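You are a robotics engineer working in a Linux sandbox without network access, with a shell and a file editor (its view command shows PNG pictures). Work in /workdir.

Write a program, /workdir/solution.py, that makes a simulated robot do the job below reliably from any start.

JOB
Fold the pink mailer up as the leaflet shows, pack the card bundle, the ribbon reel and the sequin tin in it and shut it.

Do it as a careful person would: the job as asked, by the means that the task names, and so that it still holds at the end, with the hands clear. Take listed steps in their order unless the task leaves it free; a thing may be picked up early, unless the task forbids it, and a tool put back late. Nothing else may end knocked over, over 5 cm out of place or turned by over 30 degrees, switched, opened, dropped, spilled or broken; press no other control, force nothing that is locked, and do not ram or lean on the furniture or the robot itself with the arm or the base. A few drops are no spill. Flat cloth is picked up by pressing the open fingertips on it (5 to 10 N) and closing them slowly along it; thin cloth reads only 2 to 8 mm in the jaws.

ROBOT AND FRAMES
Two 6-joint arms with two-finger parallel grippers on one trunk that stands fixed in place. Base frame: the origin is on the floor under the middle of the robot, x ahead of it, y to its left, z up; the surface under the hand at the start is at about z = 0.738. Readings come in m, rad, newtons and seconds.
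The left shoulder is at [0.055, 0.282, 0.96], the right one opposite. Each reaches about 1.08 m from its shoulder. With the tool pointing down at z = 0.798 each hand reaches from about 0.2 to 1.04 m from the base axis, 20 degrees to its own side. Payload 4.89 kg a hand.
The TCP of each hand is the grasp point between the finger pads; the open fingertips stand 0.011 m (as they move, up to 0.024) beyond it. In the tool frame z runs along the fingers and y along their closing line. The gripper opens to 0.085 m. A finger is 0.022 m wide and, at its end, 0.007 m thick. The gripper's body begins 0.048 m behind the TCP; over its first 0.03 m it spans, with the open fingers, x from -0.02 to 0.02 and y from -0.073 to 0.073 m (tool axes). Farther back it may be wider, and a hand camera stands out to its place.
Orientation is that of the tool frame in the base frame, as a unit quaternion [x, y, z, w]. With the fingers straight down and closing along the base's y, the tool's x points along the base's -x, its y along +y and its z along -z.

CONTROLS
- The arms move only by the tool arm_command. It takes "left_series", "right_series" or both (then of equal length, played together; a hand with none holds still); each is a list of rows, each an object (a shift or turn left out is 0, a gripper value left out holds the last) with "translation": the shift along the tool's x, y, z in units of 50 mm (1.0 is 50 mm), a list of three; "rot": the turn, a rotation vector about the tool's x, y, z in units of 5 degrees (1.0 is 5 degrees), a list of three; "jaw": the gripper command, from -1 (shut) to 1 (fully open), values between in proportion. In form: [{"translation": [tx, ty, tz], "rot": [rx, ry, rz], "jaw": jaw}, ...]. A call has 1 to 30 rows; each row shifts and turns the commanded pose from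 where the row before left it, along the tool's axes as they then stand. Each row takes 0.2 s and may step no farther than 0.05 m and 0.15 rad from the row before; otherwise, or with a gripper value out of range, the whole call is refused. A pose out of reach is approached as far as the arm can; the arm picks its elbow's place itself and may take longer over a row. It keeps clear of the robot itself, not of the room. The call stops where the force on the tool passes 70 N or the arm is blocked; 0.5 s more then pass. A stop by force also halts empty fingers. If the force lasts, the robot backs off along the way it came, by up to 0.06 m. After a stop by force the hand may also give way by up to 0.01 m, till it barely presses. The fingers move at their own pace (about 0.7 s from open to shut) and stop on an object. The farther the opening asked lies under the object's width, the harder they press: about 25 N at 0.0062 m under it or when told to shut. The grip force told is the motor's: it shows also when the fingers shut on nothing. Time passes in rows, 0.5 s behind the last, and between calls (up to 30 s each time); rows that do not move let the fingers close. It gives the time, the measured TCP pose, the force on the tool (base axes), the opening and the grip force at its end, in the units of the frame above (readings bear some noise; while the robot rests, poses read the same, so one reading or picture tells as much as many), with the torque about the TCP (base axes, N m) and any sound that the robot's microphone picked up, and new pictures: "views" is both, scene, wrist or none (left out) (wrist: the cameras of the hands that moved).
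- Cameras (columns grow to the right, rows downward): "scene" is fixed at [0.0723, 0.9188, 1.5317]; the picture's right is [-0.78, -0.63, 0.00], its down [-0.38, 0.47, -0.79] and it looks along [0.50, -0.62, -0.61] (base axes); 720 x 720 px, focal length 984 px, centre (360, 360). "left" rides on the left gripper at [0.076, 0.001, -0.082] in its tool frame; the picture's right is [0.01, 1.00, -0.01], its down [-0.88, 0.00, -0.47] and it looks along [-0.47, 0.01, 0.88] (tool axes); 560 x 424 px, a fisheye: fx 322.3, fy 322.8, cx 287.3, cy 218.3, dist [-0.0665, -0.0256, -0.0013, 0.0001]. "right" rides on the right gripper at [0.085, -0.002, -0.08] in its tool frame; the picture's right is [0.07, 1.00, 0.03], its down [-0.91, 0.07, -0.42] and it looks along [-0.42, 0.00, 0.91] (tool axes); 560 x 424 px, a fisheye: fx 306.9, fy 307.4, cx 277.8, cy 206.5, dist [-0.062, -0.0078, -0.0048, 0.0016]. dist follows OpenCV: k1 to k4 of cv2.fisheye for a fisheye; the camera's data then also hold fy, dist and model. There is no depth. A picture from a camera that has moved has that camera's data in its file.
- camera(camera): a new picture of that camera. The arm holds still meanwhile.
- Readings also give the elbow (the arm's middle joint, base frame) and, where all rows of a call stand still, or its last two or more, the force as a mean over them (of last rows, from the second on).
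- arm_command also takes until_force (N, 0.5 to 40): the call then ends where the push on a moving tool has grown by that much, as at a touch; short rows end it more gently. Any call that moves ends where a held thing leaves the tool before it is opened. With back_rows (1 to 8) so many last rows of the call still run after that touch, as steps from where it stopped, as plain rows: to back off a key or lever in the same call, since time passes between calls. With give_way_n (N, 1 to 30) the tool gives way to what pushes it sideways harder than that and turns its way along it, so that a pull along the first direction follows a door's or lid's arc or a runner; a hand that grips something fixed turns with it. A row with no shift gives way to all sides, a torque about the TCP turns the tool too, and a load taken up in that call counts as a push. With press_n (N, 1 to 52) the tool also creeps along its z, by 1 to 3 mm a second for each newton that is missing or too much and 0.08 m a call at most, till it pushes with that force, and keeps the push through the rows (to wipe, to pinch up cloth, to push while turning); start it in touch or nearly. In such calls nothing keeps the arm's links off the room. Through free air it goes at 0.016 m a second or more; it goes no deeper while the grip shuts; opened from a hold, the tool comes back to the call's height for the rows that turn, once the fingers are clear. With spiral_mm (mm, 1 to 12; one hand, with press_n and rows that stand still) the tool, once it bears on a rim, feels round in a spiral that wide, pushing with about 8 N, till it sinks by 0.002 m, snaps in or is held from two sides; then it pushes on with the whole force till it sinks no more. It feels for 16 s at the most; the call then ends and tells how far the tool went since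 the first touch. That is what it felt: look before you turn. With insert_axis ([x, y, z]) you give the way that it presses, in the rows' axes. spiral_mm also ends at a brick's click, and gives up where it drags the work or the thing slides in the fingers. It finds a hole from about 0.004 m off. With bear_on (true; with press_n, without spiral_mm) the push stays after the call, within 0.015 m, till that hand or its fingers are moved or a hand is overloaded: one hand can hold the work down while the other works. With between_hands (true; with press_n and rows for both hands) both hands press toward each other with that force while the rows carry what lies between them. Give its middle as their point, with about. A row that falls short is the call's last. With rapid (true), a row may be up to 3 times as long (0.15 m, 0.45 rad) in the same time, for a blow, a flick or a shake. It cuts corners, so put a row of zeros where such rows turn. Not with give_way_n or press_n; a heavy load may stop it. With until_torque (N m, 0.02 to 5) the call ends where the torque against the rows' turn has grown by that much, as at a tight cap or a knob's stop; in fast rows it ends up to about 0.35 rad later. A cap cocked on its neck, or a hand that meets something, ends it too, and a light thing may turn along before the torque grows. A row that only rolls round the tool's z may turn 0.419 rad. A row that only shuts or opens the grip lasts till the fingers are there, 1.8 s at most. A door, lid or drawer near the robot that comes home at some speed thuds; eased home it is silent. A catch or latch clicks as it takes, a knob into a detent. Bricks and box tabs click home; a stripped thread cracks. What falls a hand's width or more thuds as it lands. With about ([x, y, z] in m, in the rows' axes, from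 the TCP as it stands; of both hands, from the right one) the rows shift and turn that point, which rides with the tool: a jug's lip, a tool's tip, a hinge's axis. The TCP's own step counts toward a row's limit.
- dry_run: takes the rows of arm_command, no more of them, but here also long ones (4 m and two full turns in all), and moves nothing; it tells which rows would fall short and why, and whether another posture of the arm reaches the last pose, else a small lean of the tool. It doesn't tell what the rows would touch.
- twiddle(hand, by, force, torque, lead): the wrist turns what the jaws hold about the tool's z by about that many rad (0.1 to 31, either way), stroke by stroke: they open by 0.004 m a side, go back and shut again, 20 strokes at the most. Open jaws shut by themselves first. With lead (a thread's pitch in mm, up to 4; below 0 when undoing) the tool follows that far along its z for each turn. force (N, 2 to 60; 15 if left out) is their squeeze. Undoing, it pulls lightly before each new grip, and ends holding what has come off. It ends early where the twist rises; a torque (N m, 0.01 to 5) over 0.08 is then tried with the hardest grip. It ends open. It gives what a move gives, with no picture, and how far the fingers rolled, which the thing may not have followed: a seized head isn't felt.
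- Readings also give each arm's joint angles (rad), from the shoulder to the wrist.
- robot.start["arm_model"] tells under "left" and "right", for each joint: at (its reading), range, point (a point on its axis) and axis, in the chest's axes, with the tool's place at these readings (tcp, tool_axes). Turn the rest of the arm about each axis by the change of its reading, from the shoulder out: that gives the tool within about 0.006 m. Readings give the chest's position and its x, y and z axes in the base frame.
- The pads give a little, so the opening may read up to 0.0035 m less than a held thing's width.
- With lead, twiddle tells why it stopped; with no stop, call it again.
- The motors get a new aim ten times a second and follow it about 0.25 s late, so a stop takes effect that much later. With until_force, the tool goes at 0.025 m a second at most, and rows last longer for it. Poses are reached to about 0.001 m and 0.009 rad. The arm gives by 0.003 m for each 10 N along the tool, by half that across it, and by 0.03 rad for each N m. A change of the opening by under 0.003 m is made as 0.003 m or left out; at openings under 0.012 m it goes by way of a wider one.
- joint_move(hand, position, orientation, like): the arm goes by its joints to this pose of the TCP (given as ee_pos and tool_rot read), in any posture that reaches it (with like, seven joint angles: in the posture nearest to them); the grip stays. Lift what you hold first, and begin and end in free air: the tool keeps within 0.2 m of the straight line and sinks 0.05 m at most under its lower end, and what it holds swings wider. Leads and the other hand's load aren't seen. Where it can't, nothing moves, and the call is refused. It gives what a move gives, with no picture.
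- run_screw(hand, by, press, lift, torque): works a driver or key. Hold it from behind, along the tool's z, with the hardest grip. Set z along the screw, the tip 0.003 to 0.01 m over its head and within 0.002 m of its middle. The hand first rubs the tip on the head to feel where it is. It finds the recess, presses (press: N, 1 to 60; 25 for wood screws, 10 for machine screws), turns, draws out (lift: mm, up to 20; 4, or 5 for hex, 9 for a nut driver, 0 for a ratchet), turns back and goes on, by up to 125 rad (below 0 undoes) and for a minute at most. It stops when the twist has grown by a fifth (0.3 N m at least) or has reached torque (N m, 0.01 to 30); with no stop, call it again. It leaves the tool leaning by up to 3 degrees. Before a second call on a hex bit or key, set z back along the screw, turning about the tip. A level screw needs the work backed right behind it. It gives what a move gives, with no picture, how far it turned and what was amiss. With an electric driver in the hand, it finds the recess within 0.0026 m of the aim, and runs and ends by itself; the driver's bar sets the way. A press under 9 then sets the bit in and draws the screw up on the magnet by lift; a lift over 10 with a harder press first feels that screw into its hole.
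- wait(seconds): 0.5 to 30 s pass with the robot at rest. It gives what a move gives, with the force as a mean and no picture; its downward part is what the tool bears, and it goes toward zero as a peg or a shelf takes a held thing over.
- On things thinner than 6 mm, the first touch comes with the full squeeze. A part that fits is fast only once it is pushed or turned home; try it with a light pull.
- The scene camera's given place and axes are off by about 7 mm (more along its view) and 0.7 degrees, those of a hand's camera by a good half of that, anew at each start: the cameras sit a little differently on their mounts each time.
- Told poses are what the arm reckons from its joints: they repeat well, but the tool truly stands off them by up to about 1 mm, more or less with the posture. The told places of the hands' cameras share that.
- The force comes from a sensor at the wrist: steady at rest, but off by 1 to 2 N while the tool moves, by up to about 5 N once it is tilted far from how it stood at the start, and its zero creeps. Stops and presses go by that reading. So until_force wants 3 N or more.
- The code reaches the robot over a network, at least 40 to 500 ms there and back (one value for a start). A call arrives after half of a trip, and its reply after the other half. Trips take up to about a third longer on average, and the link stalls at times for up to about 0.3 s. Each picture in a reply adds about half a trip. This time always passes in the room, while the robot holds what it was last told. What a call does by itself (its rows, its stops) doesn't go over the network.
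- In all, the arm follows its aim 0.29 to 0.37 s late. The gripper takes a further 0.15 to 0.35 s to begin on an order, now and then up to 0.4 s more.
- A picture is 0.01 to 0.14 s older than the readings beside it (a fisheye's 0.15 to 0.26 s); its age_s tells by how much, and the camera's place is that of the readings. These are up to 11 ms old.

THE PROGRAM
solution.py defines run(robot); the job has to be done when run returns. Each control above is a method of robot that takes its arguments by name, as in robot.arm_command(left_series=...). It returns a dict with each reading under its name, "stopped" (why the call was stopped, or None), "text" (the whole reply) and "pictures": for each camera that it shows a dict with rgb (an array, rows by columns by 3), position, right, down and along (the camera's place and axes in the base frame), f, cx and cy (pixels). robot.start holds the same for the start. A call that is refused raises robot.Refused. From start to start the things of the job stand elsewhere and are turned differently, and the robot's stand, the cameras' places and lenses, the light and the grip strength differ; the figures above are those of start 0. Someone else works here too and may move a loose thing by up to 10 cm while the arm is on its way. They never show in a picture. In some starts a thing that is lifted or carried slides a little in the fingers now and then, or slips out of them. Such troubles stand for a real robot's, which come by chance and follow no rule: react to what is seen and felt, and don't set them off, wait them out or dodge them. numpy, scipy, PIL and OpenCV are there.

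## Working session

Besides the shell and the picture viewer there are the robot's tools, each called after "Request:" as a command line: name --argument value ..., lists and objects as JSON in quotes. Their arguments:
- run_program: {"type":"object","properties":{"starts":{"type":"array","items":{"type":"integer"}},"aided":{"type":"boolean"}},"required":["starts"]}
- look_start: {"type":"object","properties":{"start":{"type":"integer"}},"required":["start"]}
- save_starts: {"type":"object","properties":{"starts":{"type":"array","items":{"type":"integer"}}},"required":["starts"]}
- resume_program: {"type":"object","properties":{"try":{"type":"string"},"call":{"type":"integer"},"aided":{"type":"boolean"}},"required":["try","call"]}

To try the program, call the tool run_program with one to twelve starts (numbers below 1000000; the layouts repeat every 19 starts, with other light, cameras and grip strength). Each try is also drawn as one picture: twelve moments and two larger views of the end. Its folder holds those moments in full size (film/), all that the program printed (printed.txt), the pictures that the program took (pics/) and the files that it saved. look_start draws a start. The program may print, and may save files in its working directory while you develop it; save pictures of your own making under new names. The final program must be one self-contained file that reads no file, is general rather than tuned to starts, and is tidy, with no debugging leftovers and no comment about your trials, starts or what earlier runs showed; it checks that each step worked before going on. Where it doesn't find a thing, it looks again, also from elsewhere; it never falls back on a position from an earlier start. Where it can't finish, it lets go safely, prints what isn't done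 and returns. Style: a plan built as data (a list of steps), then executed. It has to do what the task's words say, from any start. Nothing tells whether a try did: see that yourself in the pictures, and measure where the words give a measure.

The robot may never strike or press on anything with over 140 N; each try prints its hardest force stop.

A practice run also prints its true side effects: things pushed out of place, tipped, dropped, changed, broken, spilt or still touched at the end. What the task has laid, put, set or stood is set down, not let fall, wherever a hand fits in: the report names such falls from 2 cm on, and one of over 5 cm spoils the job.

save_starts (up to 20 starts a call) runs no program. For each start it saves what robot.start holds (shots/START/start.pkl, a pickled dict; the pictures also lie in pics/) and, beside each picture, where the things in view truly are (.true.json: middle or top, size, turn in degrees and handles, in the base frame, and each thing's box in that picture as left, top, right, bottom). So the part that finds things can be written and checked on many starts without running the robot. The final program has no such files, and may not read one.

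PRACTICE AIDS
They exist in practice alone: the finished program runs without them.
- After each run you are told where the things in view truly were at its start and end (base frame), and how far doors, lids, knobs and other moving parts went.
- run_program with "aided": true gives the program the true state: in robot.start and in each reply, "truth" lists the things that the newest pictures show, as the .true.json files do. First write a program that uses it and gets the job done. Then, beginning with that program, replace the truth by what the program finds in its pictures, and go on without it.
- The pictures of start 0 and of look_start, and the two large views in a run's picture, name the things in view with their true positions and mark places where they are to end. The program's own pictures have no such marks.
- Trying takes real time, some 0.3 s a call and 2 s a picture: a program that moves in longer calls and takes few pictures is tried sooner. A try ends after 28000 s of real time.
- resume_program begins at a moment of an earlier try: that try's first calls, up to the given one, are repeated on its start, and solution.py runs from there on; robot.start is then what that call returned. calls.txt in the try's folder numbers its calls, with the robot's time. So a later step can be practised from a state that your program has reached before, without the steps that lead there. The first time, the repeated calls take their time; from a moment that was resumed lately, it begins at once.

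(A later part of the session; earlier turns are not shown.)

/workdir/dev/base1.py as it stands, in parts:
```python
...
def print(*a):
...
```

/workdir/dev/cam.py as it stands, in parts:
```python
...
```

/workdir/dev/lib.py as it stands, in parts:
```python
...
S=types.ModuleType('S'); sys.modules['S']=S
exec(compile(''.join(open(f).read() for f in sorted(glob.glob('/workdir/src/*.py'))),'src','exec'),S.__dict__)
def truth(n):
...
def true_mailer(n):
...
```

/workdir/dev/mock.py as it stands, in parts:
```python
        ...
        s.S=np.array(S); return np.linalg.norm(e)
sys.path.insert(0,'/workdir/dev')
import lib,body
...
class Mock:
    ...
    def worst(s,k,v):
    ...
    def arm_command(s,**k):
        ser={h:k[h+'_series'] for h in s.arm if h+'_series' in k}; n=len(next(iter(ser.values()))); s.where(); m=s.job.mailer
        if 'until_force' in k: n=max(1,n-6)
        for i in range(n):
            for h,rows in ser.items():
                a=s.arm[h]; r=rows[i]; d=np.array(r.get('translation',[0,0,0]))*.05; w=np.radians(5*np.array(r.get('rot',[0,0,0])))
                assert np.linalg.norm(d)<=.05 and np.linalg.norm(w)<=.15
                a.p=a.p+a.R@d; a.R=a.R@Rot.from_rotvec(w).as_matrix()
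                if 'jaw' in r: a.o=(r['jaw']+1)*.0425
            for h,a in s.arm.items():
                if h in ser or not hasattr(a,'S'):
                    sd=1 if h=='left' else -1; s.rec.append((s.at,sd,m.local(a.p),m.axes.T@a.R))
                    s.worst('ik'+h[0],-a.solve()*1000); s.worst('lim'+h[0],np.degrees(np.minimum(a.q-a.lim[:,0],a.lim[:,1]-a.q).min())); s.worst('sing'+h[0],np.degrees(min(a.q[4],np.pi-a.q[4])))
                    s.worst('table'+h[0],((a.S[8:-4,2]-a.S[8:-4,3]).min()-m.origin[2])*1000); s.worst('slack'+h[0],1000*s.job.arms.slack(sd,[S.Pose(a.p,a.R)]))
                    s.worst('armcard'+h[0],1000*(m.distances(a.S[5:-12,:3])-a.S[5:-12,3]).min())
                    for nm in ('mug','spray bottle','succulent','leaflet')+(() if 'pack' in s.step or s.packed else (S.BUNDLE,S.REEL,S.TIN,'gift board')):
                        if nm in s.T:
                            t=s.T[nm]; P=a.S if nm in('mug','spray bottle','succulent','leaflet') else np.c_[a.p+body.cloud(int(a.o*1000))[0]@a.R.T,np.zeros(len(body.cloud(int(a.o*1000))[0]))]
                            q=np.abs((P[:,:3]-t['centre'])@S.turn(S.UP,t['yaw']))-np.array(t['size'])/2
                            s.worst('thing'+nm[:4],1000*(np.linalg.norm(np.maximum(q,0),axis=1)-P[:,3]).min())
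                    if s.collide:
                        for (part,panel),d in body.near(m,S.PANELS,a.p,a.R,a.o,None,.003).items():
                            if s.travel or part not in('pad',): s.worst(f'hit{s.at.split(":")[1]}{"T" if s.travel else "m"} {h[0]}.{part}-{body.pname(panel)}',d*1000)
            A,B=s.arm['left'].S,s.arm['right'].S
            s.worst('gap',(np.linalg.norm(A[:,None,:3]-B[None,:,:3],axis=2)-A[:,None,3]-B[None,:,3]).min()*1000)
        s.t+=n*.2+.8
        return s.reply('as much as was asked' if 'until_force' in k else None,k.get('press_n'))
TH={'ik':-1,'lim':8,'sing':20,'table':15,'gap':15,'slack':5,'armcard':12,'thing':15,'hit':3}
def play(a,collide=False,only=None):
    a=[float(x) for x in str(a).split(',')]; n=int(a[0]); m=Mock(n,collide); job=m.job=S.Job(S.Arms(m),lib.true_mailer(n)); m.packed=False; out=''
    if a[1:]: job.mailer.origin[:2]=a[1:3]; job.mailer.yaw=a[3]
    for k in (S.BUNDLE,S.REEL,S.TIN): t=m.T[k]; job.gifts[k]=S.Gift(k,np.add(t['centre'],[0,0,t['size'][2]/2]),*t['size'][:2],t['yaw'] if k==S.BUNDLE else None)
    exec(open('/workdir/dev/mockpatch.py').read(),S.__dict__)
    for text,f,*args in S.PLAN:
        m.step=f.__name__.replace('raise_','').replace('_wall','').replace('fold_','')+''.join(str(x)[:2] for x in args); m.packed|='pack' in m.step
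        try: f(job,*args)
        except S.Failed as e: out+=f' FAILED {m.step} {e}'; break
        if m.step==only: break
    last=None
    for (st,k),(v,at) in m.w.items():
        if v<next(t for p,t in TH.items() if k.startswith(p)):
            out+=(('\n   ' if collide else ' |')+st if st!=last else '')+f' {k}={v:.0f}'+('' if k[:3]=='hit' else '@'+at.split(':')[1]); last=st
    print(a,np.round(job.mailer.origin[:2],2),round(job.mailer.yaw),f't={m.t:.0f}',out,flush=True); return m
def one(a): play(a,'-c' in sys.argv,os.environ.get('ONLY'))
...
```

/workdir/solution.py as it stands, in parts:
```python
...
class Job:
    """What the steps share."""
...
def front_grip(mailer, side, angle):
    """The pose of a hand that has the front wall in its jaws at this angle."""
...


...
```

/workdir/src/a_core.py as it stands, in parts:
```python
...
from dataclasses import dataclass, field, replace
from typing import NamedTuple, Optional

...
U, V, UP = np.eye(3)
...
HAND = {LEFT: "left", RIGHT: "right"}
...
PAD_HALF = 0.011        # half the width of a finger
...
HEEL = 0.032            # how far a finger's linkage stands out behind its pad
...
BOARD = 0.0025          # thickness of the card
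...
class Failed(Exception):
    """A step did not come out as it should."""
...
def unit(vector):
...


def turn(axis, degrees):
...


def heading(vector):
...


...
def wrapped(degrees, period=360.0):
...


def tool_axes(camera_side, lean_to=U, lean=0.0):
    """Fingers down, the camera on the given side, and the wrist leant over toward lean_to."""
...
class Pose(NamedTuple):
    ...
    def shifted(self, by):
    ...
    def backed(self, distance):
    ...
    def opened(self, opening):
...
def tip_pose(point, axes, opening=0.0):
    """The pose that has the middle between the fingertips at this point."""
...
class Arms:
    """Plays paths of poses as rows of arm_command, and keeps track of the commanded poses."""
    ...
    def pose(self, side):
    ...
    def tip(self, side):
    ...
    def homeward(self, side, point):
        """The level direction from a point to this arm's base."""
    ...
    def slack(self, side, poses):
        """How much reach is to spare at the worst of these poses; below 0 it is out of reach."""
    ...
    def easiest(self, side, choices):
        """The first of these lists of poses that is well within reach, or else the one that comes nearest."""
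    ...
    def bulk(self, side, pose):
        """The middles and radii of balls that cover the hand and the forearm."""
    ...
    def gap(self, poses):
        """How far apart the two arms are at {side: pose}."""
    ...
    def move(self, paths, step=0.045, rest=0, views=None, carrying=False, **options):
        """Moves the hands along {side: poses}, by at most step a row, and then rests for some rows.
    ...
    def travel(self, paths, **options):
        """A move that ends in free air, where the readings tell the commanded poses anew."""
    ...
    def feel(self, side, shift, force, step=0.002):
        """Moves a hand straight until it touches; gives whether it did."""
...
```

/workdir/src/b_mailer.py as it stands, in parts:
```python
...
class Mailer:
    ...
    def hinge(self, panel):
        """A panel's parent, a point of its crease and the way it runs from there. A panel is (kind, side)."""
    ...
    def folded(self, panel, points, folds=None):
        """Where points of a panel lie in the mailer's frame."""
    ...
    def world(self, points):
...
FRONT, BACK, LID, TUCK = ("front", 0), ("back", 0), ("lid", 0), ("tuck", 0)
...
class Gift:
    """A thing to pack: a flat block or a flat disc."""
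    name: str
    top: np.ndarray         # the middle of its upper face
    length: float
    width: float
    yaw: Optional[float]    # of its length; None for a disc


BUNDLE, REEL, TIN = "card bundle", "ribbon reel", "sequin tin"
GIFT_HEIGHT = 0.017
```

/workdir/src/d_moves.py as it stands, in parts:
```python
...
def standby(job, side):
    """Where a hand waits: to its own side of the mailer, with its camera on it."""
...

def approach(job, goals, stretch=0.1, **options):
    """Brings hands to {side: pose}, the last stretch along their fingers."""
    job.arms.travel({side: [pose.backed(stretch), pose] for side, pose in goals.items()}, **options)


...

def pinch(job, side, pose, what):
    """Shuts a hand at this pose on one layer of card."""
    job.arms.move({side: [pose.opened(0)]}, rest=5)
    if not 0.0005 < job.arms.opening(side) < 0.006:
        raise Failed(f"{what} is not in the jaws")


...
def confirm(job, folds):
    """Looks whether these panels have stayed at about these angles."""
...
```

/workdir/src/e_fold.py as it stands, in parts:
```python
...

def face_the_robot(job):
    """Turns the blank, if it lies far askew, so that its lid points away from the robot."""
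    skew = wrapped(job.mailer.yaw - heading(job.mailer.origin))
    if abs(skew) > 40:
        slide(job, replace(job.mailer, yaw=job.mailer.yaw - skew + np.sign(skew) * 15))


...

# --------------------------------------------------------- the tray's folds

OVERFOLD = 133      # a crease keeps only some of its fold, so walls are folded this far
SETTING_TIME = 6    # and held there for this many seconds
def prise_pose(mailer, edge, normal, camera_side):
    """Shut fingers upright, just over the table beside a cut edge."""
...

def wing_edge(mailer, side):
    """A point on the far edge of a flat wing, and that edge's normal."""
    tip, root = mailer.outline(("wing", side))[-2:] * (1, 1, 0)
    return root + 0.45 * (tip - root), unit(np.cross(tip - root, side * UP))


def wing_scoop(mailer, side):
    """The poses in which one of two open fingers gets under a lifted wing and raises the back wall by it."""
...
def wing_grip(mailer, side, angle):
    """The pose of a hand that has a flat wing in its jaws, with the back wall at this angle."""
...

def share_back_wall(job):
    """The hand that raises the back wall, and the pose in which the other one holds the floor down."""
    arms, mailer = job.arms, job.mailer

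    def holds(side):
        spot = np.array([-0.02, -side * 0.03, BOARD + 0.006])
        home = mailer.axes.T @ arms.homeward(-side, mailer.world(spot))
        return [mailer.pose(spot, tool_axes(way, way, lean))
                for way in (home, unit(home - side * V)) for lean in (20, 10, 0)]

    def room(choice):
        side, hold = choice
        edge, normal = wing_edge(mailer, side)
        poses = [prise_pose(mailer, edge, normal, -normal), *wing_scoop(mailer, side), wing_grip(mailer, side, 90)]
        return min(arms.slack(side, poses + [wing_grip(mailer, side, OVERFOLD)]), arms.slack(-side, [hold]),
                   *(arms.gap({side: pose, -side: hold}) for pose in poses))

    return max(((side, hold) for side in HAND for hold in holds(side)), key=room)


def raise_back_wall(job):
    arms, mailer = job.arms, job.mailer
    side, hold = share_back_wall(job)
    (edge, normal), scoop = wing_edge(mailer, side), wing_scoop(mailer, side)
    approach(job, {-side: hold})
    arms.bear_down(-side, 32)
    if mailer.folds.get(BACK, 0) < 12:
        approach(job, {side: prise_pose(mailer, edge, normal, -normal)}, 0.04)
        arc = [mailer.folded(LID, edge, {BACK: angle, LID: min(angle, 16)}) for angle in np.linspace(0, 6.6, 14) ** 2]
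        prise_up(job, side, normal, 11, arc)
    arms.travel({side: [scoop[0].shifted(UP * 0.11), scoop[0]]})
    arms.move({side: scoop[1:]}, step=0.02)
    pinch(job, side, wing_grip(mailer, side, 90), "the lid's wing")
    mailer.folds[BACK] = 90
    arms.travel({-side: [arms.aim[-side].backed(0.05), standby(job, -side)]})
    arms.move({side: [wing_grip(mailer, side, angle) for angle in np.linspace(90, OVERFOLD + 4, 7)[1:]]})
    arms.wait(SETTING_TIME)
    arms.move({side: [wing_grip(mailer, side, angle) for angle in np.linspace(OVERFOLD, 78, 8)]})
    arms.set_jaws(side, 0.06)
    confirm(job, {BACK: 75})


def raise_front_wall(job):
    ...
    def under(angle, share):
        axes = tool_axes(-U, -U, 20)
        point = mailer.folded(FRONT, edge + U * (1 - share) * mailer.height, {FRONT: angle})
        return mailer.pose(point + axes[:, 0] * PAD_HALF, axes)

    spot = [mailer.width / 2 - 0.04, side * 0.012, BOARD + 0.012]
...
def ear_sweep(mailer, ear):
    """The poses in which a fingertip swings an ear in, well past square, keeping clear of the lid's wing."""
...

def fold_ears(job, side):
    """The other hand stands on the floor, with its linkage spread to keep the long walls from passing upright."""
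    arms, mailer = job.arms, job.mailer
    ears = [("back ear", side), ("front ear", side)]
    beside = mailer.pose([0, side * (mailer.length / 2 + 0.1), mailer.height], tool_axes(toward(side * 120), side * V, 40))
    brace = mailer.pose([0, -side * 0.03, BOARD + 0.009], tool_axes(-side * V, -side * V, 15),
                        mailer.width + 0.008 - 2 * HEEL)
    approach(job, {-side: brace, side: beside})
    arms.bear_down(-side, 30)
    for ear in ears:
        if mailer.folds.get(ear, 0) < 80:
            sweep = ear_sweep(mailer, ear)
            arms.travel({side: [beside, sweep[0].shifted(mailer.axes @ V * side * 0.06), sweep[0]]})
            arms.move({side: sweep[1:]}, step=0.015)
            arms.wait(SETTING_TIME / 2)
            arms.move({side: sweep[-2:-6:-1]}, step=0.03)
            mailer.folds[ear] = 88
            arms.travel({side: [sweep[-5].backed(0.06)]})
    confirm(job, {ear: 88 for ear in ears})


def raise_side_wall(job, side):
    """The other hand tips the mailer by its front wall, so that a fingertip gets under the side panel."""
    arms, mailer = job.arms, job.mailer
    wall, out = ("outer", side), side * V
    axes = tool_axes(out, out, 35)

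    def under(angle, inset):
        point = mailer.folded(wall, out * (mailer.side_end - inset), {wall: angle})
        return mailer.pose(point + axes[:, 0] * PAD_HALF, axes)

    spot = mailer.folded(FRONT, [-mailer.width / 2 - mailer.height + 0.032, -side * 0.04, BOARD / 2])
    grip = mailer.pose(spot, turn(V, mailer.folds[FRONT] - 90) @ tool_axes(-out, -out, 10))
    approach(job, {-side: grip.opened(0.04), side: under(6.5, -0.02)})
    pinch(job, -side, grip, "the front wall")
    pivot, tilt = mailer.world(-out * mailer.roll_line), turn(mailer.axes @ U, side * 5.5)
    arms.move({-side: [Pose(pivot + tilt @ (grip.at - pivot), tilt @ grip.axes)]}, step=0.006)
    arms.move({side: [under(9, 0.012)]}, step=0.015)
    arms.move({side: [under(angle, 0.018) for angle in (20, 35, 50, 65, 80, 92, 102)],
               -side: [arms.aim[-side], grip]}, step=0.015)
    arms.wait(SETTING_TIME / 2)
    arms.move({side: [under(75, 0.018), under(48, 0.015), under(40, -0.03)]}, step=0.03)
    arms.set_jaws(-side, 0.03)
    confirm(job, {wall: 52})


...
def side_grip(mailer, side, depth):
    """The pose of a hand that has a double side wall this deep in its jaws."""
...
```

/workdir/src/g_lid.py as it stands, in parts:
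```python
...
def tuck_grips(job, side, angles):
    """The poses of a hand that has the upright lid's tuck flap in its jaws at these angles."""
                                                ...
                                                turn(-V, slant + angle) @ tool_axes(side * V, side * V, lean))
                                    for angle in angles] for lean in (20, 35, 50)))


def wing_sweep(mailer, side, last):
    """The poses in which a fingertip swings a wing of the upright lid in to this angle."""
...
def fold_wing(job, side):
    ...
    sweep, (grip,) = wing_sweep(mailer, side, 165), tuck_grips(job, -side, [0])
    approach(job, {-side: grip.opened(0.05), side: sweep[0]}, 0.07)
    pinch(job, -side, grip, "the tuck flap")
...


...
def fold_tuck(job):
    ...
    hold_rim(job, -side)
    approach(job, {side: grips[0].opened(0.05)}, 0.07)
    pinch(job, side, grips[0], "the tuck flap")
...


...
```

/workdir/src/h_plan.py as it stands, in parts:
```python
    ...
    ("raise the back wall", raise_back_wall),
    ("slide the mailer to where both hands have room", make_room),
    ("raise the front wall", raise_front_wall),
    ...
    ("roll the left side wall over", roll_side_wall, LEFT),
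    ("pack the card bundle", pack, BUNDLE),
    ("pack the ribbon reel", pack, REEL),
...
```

```bash
cd /workdir && python3 - <<'E'
import re
def sub(f,a,b,n=1):
    s=open(f).read(); assert a in s,(f,a); open(f,'w').write(s.replace(a,b) if n==0 else s.replace(a,b,n))
d='src/d_moves.py'
s=open(d).read()
i=s.index('def approach'); j=s.index('def pinch')
s=s[:i]+'''def room(job, side, poses):
    """How much a hand has to spare at these poses, of its reach and of its gap to the gifts."""
    balls, radii = map(np.concatenate, zip(*(job.arms.bulk(side, pose) for pose in poses)))
    return min(job.arms.slack(side, poses), *((gift.distances(balls) - radii).min() for gift in job.gifts.values()))


def approach(job, goals, height=0.1):
    """Brings hands down to {side: pose} from this height over it."""
    job.arms.travel({side: [pose.shifted(UP * height), pose] for side, pose in goals.items()})


def withdraw(job):
    """Draws both hands back along their fingers and on to standby, where they take pictures."""
    arms, level = job.arms, job.mailer.origin[2] + job.mailer.top + 0.025
    arms.travel({side: [aim.backed(np.clip(level - arms.tip(side)[2], 0, 0.1)), standby(job, side)]
                 for side, aim in arms.aim.items()}, rest=2, views="both")


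'''+s[j:]
open(d,'w').write(s)
sub('src/b_mailer.py','''    yaw: Optional[float]    # of its length; None for a disc
''','''    yaw: Optional[float]    # of its length; None for a disc

    def distances(self, points):
        """How far these points of the base frame are from it."""
        offsets = (points - self.top) @ turn(UP, self.yaw or 0)
        if self.yaw is None:
            beyond = [np.hypot(offsets[:, 0], offsets[:, 1]) - self.width / 2]
        else:
            beyond = [abs(offsets[:, 0]) - self.length / 2, abs(offsets[:, 1]) - self.width / 2]
        return np.linalg.norm(np.maximum([*beyond, offsets[:, 2]], 0), axis=0)
''')
e='src/e_fold.py'
s=open(e).read()
s=s[s.index("\n\n# --------------------------------------------------------- the tray's folds"):]
open(e,'w').write(s)
sub(e,'''def wing_edge(''','''def lifting(mailer, wall, point, angle, lean):
    """The pose in which shut fingers that lean outward have their narrow face under a point of a wall."""
    out = mailer.hinge(wall)[2]
    axes = tool_axes(out, out, lean)
    return mailer.pose(mailer.folded(wall, point, {wall: angle}) + axes[:, 0] * PAD_HALF, axes)


def wing_edge(''')
s=open(e).read()
i=s.index('def share_back_wall'); j=s.index('    (edge, normal), scoop')
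s=s[:i]+'''def share_back_wall(job):
    """The hand that raises the back wall, the pose in which the other one holds the floor, and the room to spare."""
    arms, mailer, choices = job.arms, job.mailer, []
    for side in HAND:
        edge, normal = wing_edge(mailer, side)
        poses = [prise_pose(mailer, edge, normal, -normal), *wing_scoop(mailer, side)[::2], wing_grip(mailer, side, 90)]
        spare = room(job, side, poses + [wing_grip(mailer, side, OVERFOLD + 4)])
        spot = np.array([-0.02, -side * 0.03, BOARD + 0.006])
        home = mailer.axes.T @ arms.homeward(-side, mailer.world(spot))
        for way, lean in product((home, unit(home - side * V)), (20, 5)):
            hold = mailer.pose(spot, tool_axes(way, way, lean))
            gaps = [arms.gap({side: pose, -side: hold}) for pose in poses]
            choices.append((side, hold, min(spare, arms.slack(-side, [hold]), *gaps)))
    return max(choices, key=lambda choice: choice[2])


def raise_back_wall(job):
    arms, mailer = job.arms, job.mailer
    side, hold, _ = share_back_wall(job)
'''+s[j:]
open(e,'w').write(s)
sub(e,'''        axes = tool_axes(-U, -U, 20)
        point = mailer.folded(FRONT, edge + U * (1 - share) * mailer.height, {FRONT: angle})
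        return mailer.pose(point + axes[:, 0] * PAD_HALF, axes)
''','''        return lifting(mailer, FRONT, edge + U * (1 - share) * mailer.height, angle, 20)
''')
sub(e,'''    axes = tool_axes(out, out, 35)

    def under(angle, inset):
        point = mailer.folded(wall, out * (mailer.side_end - inset), {wall: angle})
        return mailer.pose(point + axes[:, 0] * PAD_HALF, axes)
''','''
    def under(angle, inset):
        return lifting(mailer, wall, out * (mailer.side_end - inset), angle, 35)
''')
sub(e,"sweep[0].shifted(mailer.axes @ V * side * 0.06)","sweep[0].shifted(mailer.axes @ (0, side * 0.05, 0.025))")
sub('src/a_core.py','from typing','from itertools import product\nfrom typing')
sub('src/g_lid.py',"side: sweep[0]}, 0.07)","side: sweep[0]}, 0.055)")
sub('src/g_lid.py',"grips[0].opened(0.05)}, 0.07)","grips[0].opened(0.05)}, 0.055)")
sub('src/g_lid.py',"(20, 35, 50)","(20, 35, 50, 65)")
open('src/g_place.py','w').write('''

# ------------------------------------------------------ placing the mailer

ENOUGH = 0.025      # room to spare that is worth sliding the mailer for
TRAY_REACH = 0.09   # the gifts' tray ends within this distance of their middles


def part_way(start, goal, share):
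    return replace(start, origin=start.origin + share * (goal.origin - start.origin),
                   yaw=start.yaw + share * wrapped(goal.yaw - start.yaw))


def sliding(job, side, goal):
    """The poses of a hand that goes along just over a flat side panel while the mailer moves to where goal lies."""
    arms, mailer = job.arms, job.mailer
    spot = [-0.01, side * (mailer.length / 2 + 0.045), BOARD + 0.012]
    points = [part_way(mailer, goal, share).world(spot) for share in np.linspace(0, 1, 9)]
    home, out = arms.homeward(side, points[4]), part_way(mailer, goal, 0.5).axes @ V * side
    return arms.easiest(side, ([tip_pose(point, tool_axes(home, way, 18)) for point in points]
                               for way in (out + home, home, out, out - home)))


def slide(job, goal):
    """Presses a hand on each flat side panel and slides the mailer to where goal lies."""
    arms, paths = job.arms, {side: sliding(job, side, goal) for side in HAND}
    approach(job, {side: path[0] for side, path in paths.items()})
    for side in HAND:
        if not arms.feel(side, -UP * 0.02, 4):
            raise Failed("a hand found nothing to press on")
    arms.move({side: [arms.aim[side].shifted(pose.at - path[0].at - UP * 0.002) for pose in path]
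               for side, path in paths.items()}, step=0.008)
    job.mailer.origin, job.mailer.yaw = goal.origin, goal.yaw
    confirm(job, {})


def seek_room(job, spare, farthest):
    """Slides the mailer no more than it takes for spare(job) to be enough.

    It moves only away from the table's near edge, by farthest at most, and away from the gifts.
    """
    mailer, tops = job.mailer, np.array([gift.top for gift in job.gifts.values()])
    aside = V * np.sign((mailer.origin - tops.mean(axis=0))[1])
    places = [replace(mailer, origin=mailer.origin + U * ahead + aside * across, yaw=mailer.yaw + swing)
              for ahead, across, swing in product(np.arange(0, farthest + 0.001, 0.02), (0, 0.03, 0.06, 0.09), range(-80, 81, 8))
              if swing == 0 or abs(wrapped(mailer.yaw + swing - heading(mailer.origin))) < 40]
    places.sort(key=lambda place: np.hypot(np.linalg.norm(place.origin - mailer.origin), 0.001 * (place.yaw - mailer.yaw)))
    closest = min(TRAY_REACH, mailer.distances(tops).min() - 0.002)
    best, most = mailer, spare(job) + 0.008
    for place in places:
        if most >= ENOUGH:
            break
        if all(part_way(mailer, place, share).distances(tops).min() > closest for share in (0.3, 0.6, 1)):
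            found = spare(replace(job, mailer=place))
            if found > most:
                best, most = place, found + 0.002
    if best is not mailer:
        slide(job, best)


def room_to_fold(job):
    """How much the hands have to spare in the folds that follow the back wall's."""
    mailer = replace(job.mailer, folds={FRONT: 80, BACK: 85})
    job, spare = replace(job, mailer=mailer), []
    for side in HAND:
        poses = [*ear_sweep(mailer, ("back ear", side))[::4], *ear_sweep(mailer, ("front ear", side))[::4],
                 lifting(mailer, ("outer", side), side * V * (mailer.side_end + 0.02), 6.5, 35),
                 *wing_sweep(mailer, side, 165)[::3], *tuck_grips(job, side, [0])]
        if side != job.near:
            poses.append(lifting(mailer, FRONT, -U * (mailer.width / 2 + mailer.height + 0.01), 9, 20))
        spare.append(room(job, side, poses))
    return min(spare)


def turn_blank(job):
    seek_room(job, lambda placed: share_back_wall(placed)[2], 0)


def make_room(job):
    seek_room(job, room_to_fold, job.mailer.width + 0.02)
''')
sub('src/h_plan.py','face_the_robot','turn_blank')
E
time ONLY=roll_side1 python3 dev/mock.py | sort -n -k1.2
```

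```text
[0.0] [0.6  0.19] 2 t=276  |ears1 tablel=8@13 |ears-1 tabler=8@13
[1.0] [0.64 0.17] 2 t=276  |ears1 tablel=8@13 |ears-1 tabler=8@13
[2.0] [0.71 0.21] -8 t=311 
[3.0] [0.62 0.12] 21 t=302  |make_room armcardr=6@1 |ears1 tablel=11@13 |ears-1 tabler=11@13
[4.0] [0.45 0.28] -9 t=300  |back thingcard=13@10 thinggift=8@10 |front gap=-23@18 |ears1 tablel=9@13 |ears-1 tabler=9@13 |side-1 liml=3@10 slackl=-58@10
[5.0] [0.72 0.31] 4 t=296  |back gap=-1@4 |front gap=14@15 |ears1 ikr=-46@7 limr=0@7 slackr=-15@7 |side-1 thinggift=5@10 |roll_side-1 slackr=-0@32 |roll_side1 slackr=4@4
[6.0] [0.76 0.29] 17 t=294  |ears1 ikr=-331@7 limr=0@7 tabler=-160@8 slackr=-48@7 armcardr=-39@18 |ears-1 ikr=-223@12 limr=0@12 tabler=-142@12 slackr=-25@12 armcardr=-20@12 |side-1 slackr=-1@15 |roll_side-1 ikr=-115@32 limr=0@11 slackr=-22@32 |roll_side1 ikr=-111@4 limr=0@4 slackr=-23@4
[7.0] [0.57 0.38] 11 t=279  |ears1 tablel=14@13 |ears-1 tabler=14@13
[8.0] [0.53 0.07] 11 t=288  |front gap=11@15
[9.0] [0.52 0.18] -17 t=299  |back armcardr=1@14 |front gap=11@15
[10.0] [0.44 0.18] -49 t=313  |back armcardr=-12@14 |front gap=-31@18 |ears1 tablel=9@13 |ears-1 tabler=9@13
[11.0] [0.53 0.13] -19 t=313 
[12.0] [0.57 0.23] -3 t=294  |front gap=13@15 |ears1 tablel=13@13 |ears-1 tabler=13@13
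[13.0] [0.54 0.21] 19 t=305  |back thingleaf=-4@9 |front gap=12@15
[14.0] [0.46 0.33] -3 t=316  |front gap=-26@18 |ears1 tablel=14@13 |ears-1 tabler=14@13 |side-1 liml=3@10 slackl=-59@19
[15.0] [0.5  0.12] 0 t=293 
[16.0] [0.51 0.2 ] -13 t=299  |front gap=12@15 |ears1 tablel=14@13 |ears-1 tabler=14@13
[17.0] [0.65 0.26] -15 t=287  |back gap=-16@4
[18.0] [0.55 0.07] 15 t=289  |make_room armcardl=8@1 |front gap=14@15
real	0m49.632s
user	1m33.626s
sys	0m0.275s
```

```bash
cd /workdir && cat > /tmp/grid.py <<'E'
import sys; sys.path.insert(0,'/workdir/dev')
import mock,itertools,multiprocessing
from lib import *
def one(a):
    m=mock.Mock(5); m.T={}; job=m.job=S.Job(S.Arms(m),true_mailer(5)); m.packed=False
    job.mailer.origin[:2]=a[:2]; job.mailer.yaw=a[2]; job.mailer.folds[S.BACK]=75; m.step='x'
    def play():
        S.withdraw(job); m.w={}
        for text,f,*args in S.PLAN[3:]:
            if f is S.pack: continue
            m.step=f.__name__.replace('raise_','').replace('_wall','').replace('fold_','')[:4]+''.join({1:'L',-1:'R'}[x] for x in args); f(job,*args)
    play()
    w=sorted((v,at,k) for (st,k),(v,at) in m.w.items() if k[:3] in('sla','gap'))
    return f"{w[0][0]:4.0f} {w[0][1]:9s}{w[0][2][0]+w[0][2][-1]}"
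G=list(itertools.product((.5,.54,.58,.64,.70,.76),(.08,.2,.3,.38),(-8,2,12,22,32)))
R=multiprocessing.Pool(2).map(one,G)
for i in range(0,len(G),5): print(G[i][:2],'\t',' | '.join(R[i:i+5]))
E
time python3 /tmp/grid.py
```

```text
(0.5, 0.08) 	   14 fron:15  gp |   14 fron:15  gp |   -2 earsL:12 sl |  -70 earsL:12 sl | -137 earsL:12 sl
(0.5, 0.2) 	   14 fron:15  gp |    2 sideR:15 sl |   -4 sideR:15 sl |  -40 earsL:12 sl | -106 earsL:17 sl
(0.5, 0.3) 	   -1 sideR:15 sl |  -17 sideR:13 sl |  -34 sideR:15 sl |  -42 sideR:15 sl |  -60 earsL:13 sl
(0.5, 0.38) 	  -54 fron:18  gp |  -20 fron:18  gp |  -32 sideR:10 sl |  -48 sideR:13 sl |  -56 sideR:15 sl
(0.54, 0.08) 	   14 fron:15  gp |   14 fron:15  gp |   14 fron:15  gp |  -33 earsL:12 sl |  -99 earsL:12 sl
(0.54, 0.2) 	   14 fron:15  gp |   14 fron:15  gp |   14 fron:15  gp |   -2 earsL:12 sl |  -68 earsL:12 sl
(0.54, 0.3) 	   14 fron:15  gp |   14 fron:15  gp |    7 sideR:15 sl |   -0 sideR:15 sl |  -21 earsL:12 sl
(0.54, 0.38) 	  -32 fron:18  gp |   -3 fron:18  gp |    9 sideR:13 sl |   -7 sideR:13 sl |  -24 wingR:4  sr
(0.58, 0.08) 	   14 fron:15  gp |   14 fron:15  gp |   14 fron:15  gp |    6 earsL:12 sl |  -56 earsL:12 sl
(0.58, 0.2) 	   14 fron:15  gp |   14 fron:15  gp |   14 fron:15  gp |   14 fron:15  gp |  -32 earsL:12 sl
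(0.58, 0.3) 	   14 fron:15  gp |   14 fron:15  gp |   14 fron:15  gp |   14 fron:15  gp |  -10 wingL:4  sr
(0.58, 0.38) 	  -18 fron:18  gp |   14 fron:15  gp |   14 fron:15  gp |   -4 wingR:4  sr |  -54 wingR:4  sr
(0.64, 0.08) 	   14 fron:15  gp |   14 fron:15  gp |   14 fron:15  gp |   14 fron:15  gp |    7 wingL:10 sr
(0.64, 0.2) 	   14 fron:15  gp |   14 fron:15  gp |    5 tuck:4   sr |   14 fron:15  gp |  -29 wingL:10 sr
(0.64, 0.3) 	    3 wingL:4  sr |   14 fron:15  gp |   14 fron:15  gp |   -5 wingR:4  sr |  -62 tuck:4   sr
(0.64, 0.38) 	   -8 fron:12  sr |  -11 earsL:7  sr |  -23 earsL:7  sr |  -50 wingR:4  sr | -100 wingR:4  sr
(0.7, 0.08) 	   14 fron:15  gp |   14 fron:15  gp |   14 wingL:4  sr |   10 wingL:10 sr |  -42 wingL:10 sr
(0.7, 0.2) 	   14 fron:15  gp |   14 fron:15  gp |   14 fron:15  gp |  -13 tuck:4   sr |  -81 wingL:10 sr
(0.7, 0.3) 	   14 fron:15  gp |    7 earsL:7  sr |   -7 earsL:7  sr |  -55 wingR:4  sr | -116 wingL:10 sr
(0.7, 0.38) 	  -40 earsL:7  sr |  -50 earsL:7  sr |  -63 earsL:7  sr |  -98 wingR:4  sr | -150 tuck:4   sr
(0.76, 0.08) 	   14 fron:15  gp |   14 fron:15  gp |    7 wingL:4  sr |  -46 wingL:10 sr |  -93 wingL:10 sr
(0.76, 0.2) 	   14 fron:15  gp |   14 fron:15  gp |  -13 wingR:4  sr |  -69 tuck:4   sr | -135 wingL:10 sr
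(0.76, 0.3) 	  -25 earsL:7  sr |  -37 earsL:7  sr |  -57 wingR:4  sr | -107 wingR:4  sr | -171 wingL:10 sr
(0.76, 0.38) 	  -81 earsL:7  sr |  -92 earsL:7  sr | -105 earsL:7  sr | -147 wingR:4  sr | -202 tuck:4   sr
real	4m28.511s
user	8m42.114s
sys	0m0.344s
```

```bash
cd /workdir && cat > dev/ed.py <<'E'
def sub(f,a,b,n=1):
    f='/workdir/src/'+f+'.py' if '/' not in f else f
    s=open(f).read(); assert a in s,(f,a); open(f,'w').write(s.replace(a,b) if n==0 else s.replace(a,b,n))
def between(f,a,b,new):
    """replace from the start of a up to (not including) b; b=None: to the end"""
    f='/workdir/src/'+f+'.py' if '/' not in f else f
    s=open(f).read(); i=s.index(a); j=s.index(b,i+1) if b else len(s); open(f,'w').write(s[:i]+new+s[j:])
E
python3 - <<'E'
import sys; sys.path.insert(0,'dev')
from ed import *
between('g_place','def seek_room','def room_to_fold','''def seek_room(job, spare, yaws, farthest):
    """Slides the mailer to one of these yaws, and no farther than it takes for spare(job) to be enough.

    It moves only away from the gifts and, by farthest at most, away from the table's near edge.
    """
    mailer, tops = job.mailer, np.array([gift.top for gift in job.gifts.values()])
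    aside, closest = V * np.sign((mailer.origin - tops.mean(axis=0))[1]), min(TRAY_REACH, *mailer.distances(tops))

    def effort(place):
        return np.hypot(np.linalg.norm(place.origin - mailer.origin), 0.001 * (place.yaw - mailer.yaw))

    places = [replace(mailer, origin=mailer.origin + U * ahead + aside * across, yaw=yaw)
              for ahead, across, yaw in product(np.arange(0, farthest + 0.001, 0.02), np.arange(0, 0.13, 0.02), yaws)]
    best, most = mailer, -np.inf
    for place in sorted(places, key=effort):
        gaps = [part_way(mailer, place, share).distances(tops).min() for share in (0.25, 0.5, 0.75, 1)]
        found = spare(replace(job, mailer=place)) if min(gaps) > closest - 0.002 else -np.inf
        if found > most + 0.003:
            best, most = place, found
        if most >= ENOUGH:
            break
    if effort(best) > 0.004:
        slide(job, best)


''')
between('g_place','def room_to_fold',None,'''def room_to_fold(job):
    """How much the hands have to spare in the folds that follow the back wall's."""
    mailer = replace(job.mailer, folds={FRONT: 80, BACK: 85})
    job, spare = replace(job, mailer=mailer), []
    for side in HAND:
        poses = [*ear_sweep(mailer, ("back ear", side))[::4], *ear_sweep(mailer, ("front ear", side))[::4],
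                 lifting(mailer, ("outer", side), side * V * (mailer.side_end + 0.03), 5, 35),
                 *wing_sweep(mailer, side, 165)[::3], *tuck_grips(job, side, [0]), bracing(mailer, side)]
        spare += [room(job, side, poses), np.hypot(*(mailer.origin - job.arms.base[side])[:2]) - ELBOW_ROOM]
    return min(spare)


def turn_blank(job):
    """Turns the flat blank toward the robot if the back wall cannot be raised as it lies."""
    seek_room(job, lambda placed: share_back_wall(placed)[2], np.linspace(np.clip(job.mailer.yaw, -5, 45), 0, 4), 0)


def make_room(job):
    """Lays the mailer square to the robot, now that its lid is off the table."""
    seek_room(job, room_to_fold, [np.clip(job.mailer.yaw, 0, 5)], job.mailer.width + 0.04)
''')
sub('g_place','ENOUGH = 0.025 ','ENOUGH = 0.02  ')
sub('g_place','TRAY_REACH = 0.09 ','ELBOW_ROOM = 0.5    # the arms are cramped with the mailer nearer than this to their bases\nTRAY_REACH = 0.09 ')
sub('e_fold','''    brace = mailer.pose([0, -side * 0.03, BOARD + 0.009], tool_axes(-side * V, -side * V, 15),
                        mailer.width + 0.008 - 2 * HEEL)
    approach(job, {-side: brace, side: beside})''','''    approach(job, {-side: bracing(mailer, -side), side: beside})''')
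sub('e_fold','''def fold_ears(job, side):
    """The other hand stands on the floor, with its linkage spread to keep the long walls from passing upright."""
''','''def bracing(mailer, side):
    """The pose of a hand just over the floor, with its linkage spread to keep the long walls from passing upright."""
    return mailer.pose([0, side * 0.03, BOARD + 0.009], tool_axes(side * V, side * V, 15), mailer.width + 0.008 - 2 * HEEL)


def fold_ears(job, side):
''')
sub('e_fold','''            gaps = [arms.gap({side: pose, -side: hold}) for pose in poses]
            choices.append((side, hold, min(spare, arms.slack(-side, [hold]), *gaps)))''','''            gaps = [arms.gap({side: pose, -side: hold}) for pose in poses + [standby(job, side)]]
            choices.append((side, hold, min(spare, arms.slack(-side, [hold]), min(gaps) - 0.01)))''')
E
time ONLY=roll_side1 python3 dev/mock.py | sed 's/|ears-*1 table.=[0-9]*@[0-9]* *//g' | sort -n -k1.2
```

```text
[0.0] [0.6  0.19] 2 t=276  
[1.0] [0.64 0.17] 2 t=276  
[2.0] [0.71 0.27] 0 t=294  |back slackl=3@7
[3.0] [0.7 0.1] 5 t=307  |make_room armcardl=-9@2 armcardr=4@2 
[4.0] [0.49 0.34] 0 t=299  |back thingcard=13@10 thinggift=8@10 |front gap=-4@18 |side-1 liml=7@10 slackl=-34@10 thingsequ=13@10
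[5.0] [0.72 0.31] 5 t=296  |back gap=-1@4 |front gap=14@15 |ears1 ikr=-59@4 limr=0@4 slackr=-16@4 |side-1 thinggift=5@10 |roll_side-1 slackr=-1@32 |roll_side1 slackr=3@4
[6.0] [0.76 0.32] 5 t=297  |front slackr=-1@15 |ears1 ikr=-370@4 limr=0@4 tabler=-184@4 slackr=-50@4 armcardr=-9@4 |roll_side-1 ikr=-239@12 limr=0@11 tabler=-58@12 slackr=-32@32 armcardr=-40@12 |roll_side1 ikr=-152@4 limr=0@4 slackr=-30@4
[7.0] [0.59 0.38] 5 t=294  
[8.0] [0.57 0.07] 5 t=290  |make_room armcardl=-18@2 |front gap=11@15
[9.0] [0.58 0.3 ] 0 t=317  |back thingspra=4@10 |front gap=11@15
[10.0] [0.56 0.22] 0 t=313  |make_room armcardr=-43@2 |front gap=9@15 
[11.0] [0.53 0.18] 0 t=313 
[12.0] [0.57 0.2 ] 0 t=292  |front gap=13@15 
[13.0] [0.56 0.24] 0 t=310  |back thingleaf=-2@9 |front gap=12@15
[14.0] [0.56 0.35] 0 t=314  |make_room armcardl=2@2 armcardr=-0@2 |side-1 thingcard=15@10
[15.0] [0.5  0.13] 0 t=293 
[16.0] [0.57 0.3 ] 0 t=312  |back thingcard=13@10 |front gap=12@15 
[17.0] [0.71 0.3 ] 0 t=309 
[18.0] [0.59 0.07] 5 t=303  |make_room armcardl=-25@2 |front gap=14@15
real	0m53.325s
user	1m42.197s
sys	0m0.221s
```

```bash
cd /workdir && python3 - <<'E'
import sys; sys.path.insert(0,'dev')
import mock
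from lib import *
from S import *
def wg(mailer, side, angle,lean):
    point = [mailer.lid_line + 0.53 * mailer.width, side * (mailer.wing_line + mailer.wing_depth - 0.041), BOARD / 2]
    axes = turn(-V, angle - 90) @ tool_axes(-side * V, side * V, lean)
    return mailer.pose(mailer.folded(BACK, point, {BACK: angle}), axes)
for n in (3,4,8,12,13,14,15,16,18):
    m=mock.Mock(n); job=S.Job(S.Arms(m),true_mailer(n)); M=job.mailer
    e,nn=S.wing_edge(M,-1)
    print(n,[round(1000*job.arms.slack(1,[wg(M,1,a,l) for a in (90,110,125,137)])) for l in (5,15,30,50,70,85)],round(1000*job.arms.slack(-1,[prise_pose(M,e,nn,-nn)])))
E
```

```text
3 [69, 76, 30, -7, 20, 60] 7
4 [-170, -183, -155, -66, 45, 128] 112
8 [-1, -35, -77, -97, -94, 26] 121
12 [-7, -31, -48, -36, 51, 163] -45
13 [49, 14, -29, -56, -39, -44] -23
14 [-162, -114, -140, -98, -93, -16] 1
15 [-13, -38, -57, -46, 44, 155] 115
16 [-52, -88, -131, -155, -51, 54] -13
18 [53, 52, -1, -47, -27, 26] 19
```

```bash
cd /workdir && cat > src/g_place.py <<'E'


# ------------------------------------------------------ placing the mailer

ENOUGH = 0.02       # room to spare that is worth sliding the mailer for
ELBOW_ROOM = 0.5    # the arms are cramped with the mailer nearer than this to their bases
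TRAY_REACH = 0.08   # the gifts' tray ends within this distance of their middles


def part_way(start, goal, share):
    return replace(start, origin=start.origin + share * (goal.origin - start.origin),
                   yaw=start.yaw + share * wrapped(goal.yaw - start.yaw))


def sliding(job, side, goal):
    """The poses of a hand that goes along just over a side panel while the mailer moves to where goal lies."""
    arms, mailer = job.arms, job.mailer
    if ("inner", side) in mailer.folds:
        spot = [-0.02, side * mailer.ear_line, mailer.height + 0.012]
    else:
        spot = [-0.01, side * (mailer.length / 2 + 0.045), BOARD + 0.012]
    points = [part_way(mailer, goal, share).world(spot) for share in np.linspace(0, 1, 9)]
    home, out = arms.homeward(side, points[4]), part_way(mailer, goal, 0.5).axes @ V * side
    return arms.easiest(side, ([tip_pose(point, tool_axes(home, way, 18)) for point in points]
                               for way in (out + home, home, out, out - home)))


def slide(job, goal):
    """Presses a hand on each side panel and slides the mailer to where goal lies."""
    arms, paths = job.arms, {side: sliding(job, side, goal) for side in HAND}
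    approach(job, {side: path[0] for side, path in paths.items()})
    for side in HAND:
        if not arms.feel(side, -UP * 0.02, 4):
            raise Failed("a hand found nothing to press on")
    arms.move({side: [arms.aim[side].shifted(pose.at - path[0].at - UP * 0.002) for pose in path]
               for side, path in paths.items()}, step=0.008)
    job.mailer.origin, job.mailer.yaw = goal.origin, goal.yaw
    confirm(job, {})


def seek_room(job, spare, shifts, yaws):
    """Slides the mailer by one of these shifts and to one of these yaws, no more than it takes to have room to spare."""
    mailer, tops = job.mailer, np.array([gift.top for gift in job.gifts.values()])
    closest = min(TRAY_REACH, *mailer.distances(tops)) - 0.002

    def effort(place):
        return np.hypot(np.linalg.norm(place.origin - mailer.origin), 0.001 * (place.yaw - mailer.yaw))

    def merit(place):
        if any(part_way(mailer, place, share).distances(tops).min() < closest for share in (0.25, 0.5, 0.75, 1)):
            return -np.inf
        return min(spare(replace(job, mailer=place)), *(job.arms.slack(side, sliding(job, side, place)) for side in HAND))

    best, most = mailer, -np.inf
    for place in sorted((replace(mailer, origin=mailer.origin + shift, yaw=yaw) for shift, yaw in product(shifts, yaws)),
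                        key=effort):
        found = merit(place)
        if found > most + 0.004:
            best, most = place, found
        if most >= ENOUGH - 0.004:
            break
    if effort(best) > 0.002:
        slide(job, best)


def from_gifts(job):
    """The level direction from the gifts to the mailer."""
    return unit((job.mailer.origin - np.mean([gift.top for gift in job.gifts.values()], axis=0)) * (1, 1, 0))


def room_for_walls(job):
    mailer = replace(job.mailer, folds={FRONT: 72, BACK: 80})
    spare = [np.hypot(*(mailer.origin - base)[:2]) - ELBOW_ROOM for base in job.arms.base.values()]
    for side in HAND:
        spare.append(room(job, side, [
            *ear_sweep(mailer, ("back ear", side))[::4], *ear_sweep(mailer, ("front ear", side))[::4],
            bracing(mailer, side), front_grip(mailer, side), side_grip(mailer, side, 0),
            lifting(mailer, ("outer", side), side * V * (mailer.side_end + 0.03), 5, 35)]))
    return min(spare)


def room_for_lid(job):
    job = replace(job, mailer=replace(job.mailer, folds={BACK: 88}))
    return min(job.arms.slack(side, [pose.shifted(UP * 0.04) for pose in (*wing_sweep(job.mailer, side, 165)[::3],
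                                                                         *tuck_grips(job, side, [0]))]) for side in HAND)


def place_blank(job):
    """The flat blank is wide, so it is hardly shifted."""
    shifts = np.outer((0, 0.02, 0.04, 0.06), V * np.sign(from_gifts(job)[1]))
    seek_room(job, lambda placed: share_back_wall(placed)[2], shifts, np.linspace(np.clip(job.mailer.yaw, -5, 45), 0, 4))


def place_for_walls(job):
    """With its lid off the table the mailer can move back. It never moves toward the table's near edge."""
    shifts = [U * ahead + V * np.sign(from_gifts(job)[1]) * aside
              for ahead, aside in product(np.arange(0, 0.17, 0.02), np.arange(0, 0.15, 0.02))]
    seek_room(job, room_for_walls, shifts, np.linspace(np.clip(job.mailer.yaw, 0, 30), 3, 3))


def place_for_lid(job):
    """The mailer is small now, and the table surely goes on toward the gifts."""
    shifts = np.outer(np.arange(0, 0.11, 0.02), -from_gifts(job))
    seek_room(job, room_for_lid, shifts, np.linspace(np.clip(job.mailer.yaw, -8, 12), 0, 3))
E
python3 - <<'E'
import sys; sys.path.insert(0,'dev')
from ed import *
sub('e_fold','''    spot = mailer.folded(FRONT, [-mailer.width / 2 - mailer.height + 0.032, -side * 0.04, BOARD / 2])
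    grip = mailer.pose(spot, turn(V, mailer.folds[FRONT] - 90) @ tool_axes(-out, -out, 10))
''','''    grip = front_grip(mailer, -side)
''')
sub('e_fold','def raise_side_wall','''def front_grip(mailer, side):
    """The pose of a hand that has the front wall in its jaws."""
    spot = mailer.folded(FRONT, [-mailer.width / 2 - mailer.height + 0.032, side * 0.04, BOARD / 2])
    return mailer.pose(spot, turn(V, mailer.folds[FRONT] - 90) @ tool_axes(side * V, side * V, 10))


def raise_side_wall''')
sub('h_plan','("turn the blank toward the robot", turn_blank)','("lay the blank where its back wall is in reach", place_blank)')
sub('h_plan','("slide the mailer to where both hands have room", make_room)','("slide the mailer to where its other walls are in reach", place_for_walls)')
sub('h_plan','    ("pack the card','    ("slide the mailer to where its lid is in reach", place_for_lid),\n    ("pack the card')
sub('/workdir/dev/mock.py',"s.worst('armcard'+h[0],1000*","s.worst('armcard'+h[0],99 if 'place' in s.step and not s.travel else 1000*")
sub('/workdir/dev/mock.py',"'table':15,'gap':15","'table':7,'gap':8")
sub('/workdir/dev/mock.py',"        if m.step==only","        if 'place' in m.step and (job.mailer.yaw,*job.mailer.origin)!=was: out+=f' {m.step[-3:]}>({job.mailer.origin[0]:.2f},{job.mailer.origin[1]:.2f},{job.mailer.yaw:.0f})'\n        if m.step==only")
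sub('/workdir/dev/mock.py',"        try: f(job,*args)","        was=(job.mailer.yaw,*job.mailer.origin)\n        try: f(job,*args)")
sub('/workdir/dev/mock.py',"print(a,np.round(job.mailer.origin[:2],2),round(job.mailer.yaw),","print(n,")
E
time python3 dev/mock.py | sort -n
```

```text
0 t=458 
1 t=460  |packca ikr=-353@11 limr=0@11 tabler=-120@14 slackr=-46@11 thingmug=-24@14
2 t=483  ors>(0.73,0.23,2) |back slackl=-0@7 |packse slackl=-8@11
3 t=502  ank>(0.54,0.06,19) ors>(0.62,0.12,19) lid>(0.62,0.12,12)
4 t=495  ors>(0.51,0.36,0) |back thingcard=13@10 thinggift=8@10 |front gap=-5@18 |side-1 slackl=-11@9 thingcard=14@9
5 t=494  ors>(0.70,0.27,16) lid>(0.70,0.27,6) |back gap=-1@4 |packse ikl=-336@11 liml=0@11 tablel=-112@15 slackl=-46@11
6 t=494  ors>(0.78,0.28,16) lid>(0.78,0.22,0) |ears1 ikr=-383@4 limr=0@4 tabler=-177@4 slackr=-56@4 armcardr=-13@15 |ears-1 ikr=-280@9 limr=0@9 tabler=-177@9 slackr=-36@9 armcardr=-3@9 |side-1 limr=5@14 slackr=-11@14 |roll_side-1 ikr=-211@12 limr=0@11 tabler=-25@12 slackr=-30@32 armcardr=-42@12 |roll_side1 ikr=-178@4 limr=0@4 slackr=-31@4
7 t=478  ors>(0.59,0.38,11) |packse ikl=-272@15 liml=0@11 tablel=-42@15 slackl=-36@11 armcardl=-26@15
8 t=482  ors>(0.53,0.07,11) |packca slackl=-6@15
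9 t=502  ank>(0.52,0.18,-5) ors>(0.58,0.30,0) |back thingspra=4@10
10 t=504  ank>(0.44,0.12,-5) ors>(0.56,0.22,0)
11 t=502  ank>(0.53,0.10,-5) ors>(0.53,0.18,0)
12 t=479  ank>(0.57,0.20,0)
13 t=504  ank>(0.54,0.16,18) ors>(0.56,0.16,18) lid>(0.56,0.16,12) |back ikr=-111@7 limr=0@7 slackr=-22@7
14 t=501  ank>(0.40,0.33,0) ors>(0.56,0.33,0) |side-1 thingcard=15@9
15 t=476  ank>(0.50,0.11,0) |back thingcard=15@10
16 t=499  ank>(0.51,0.20,6) ors>(0.57,0.28,3) |back thingcard=15@10 |ears-1 thingcard=10@10 |packse limr=6@11 slackr=-10@11
17 t=497  ank>(0.65,0.26,-5) ors>(0.69,0.29,3) |packse ikl=-223@15 liml=0@11 tablel=4@15 slackl=-29@11
18 t=489  ors>(0.55,0.07,16) lid>(0.55,0.07,12)
real	1m20.991s
user	2m40.278s
sys	0m0.154s
```

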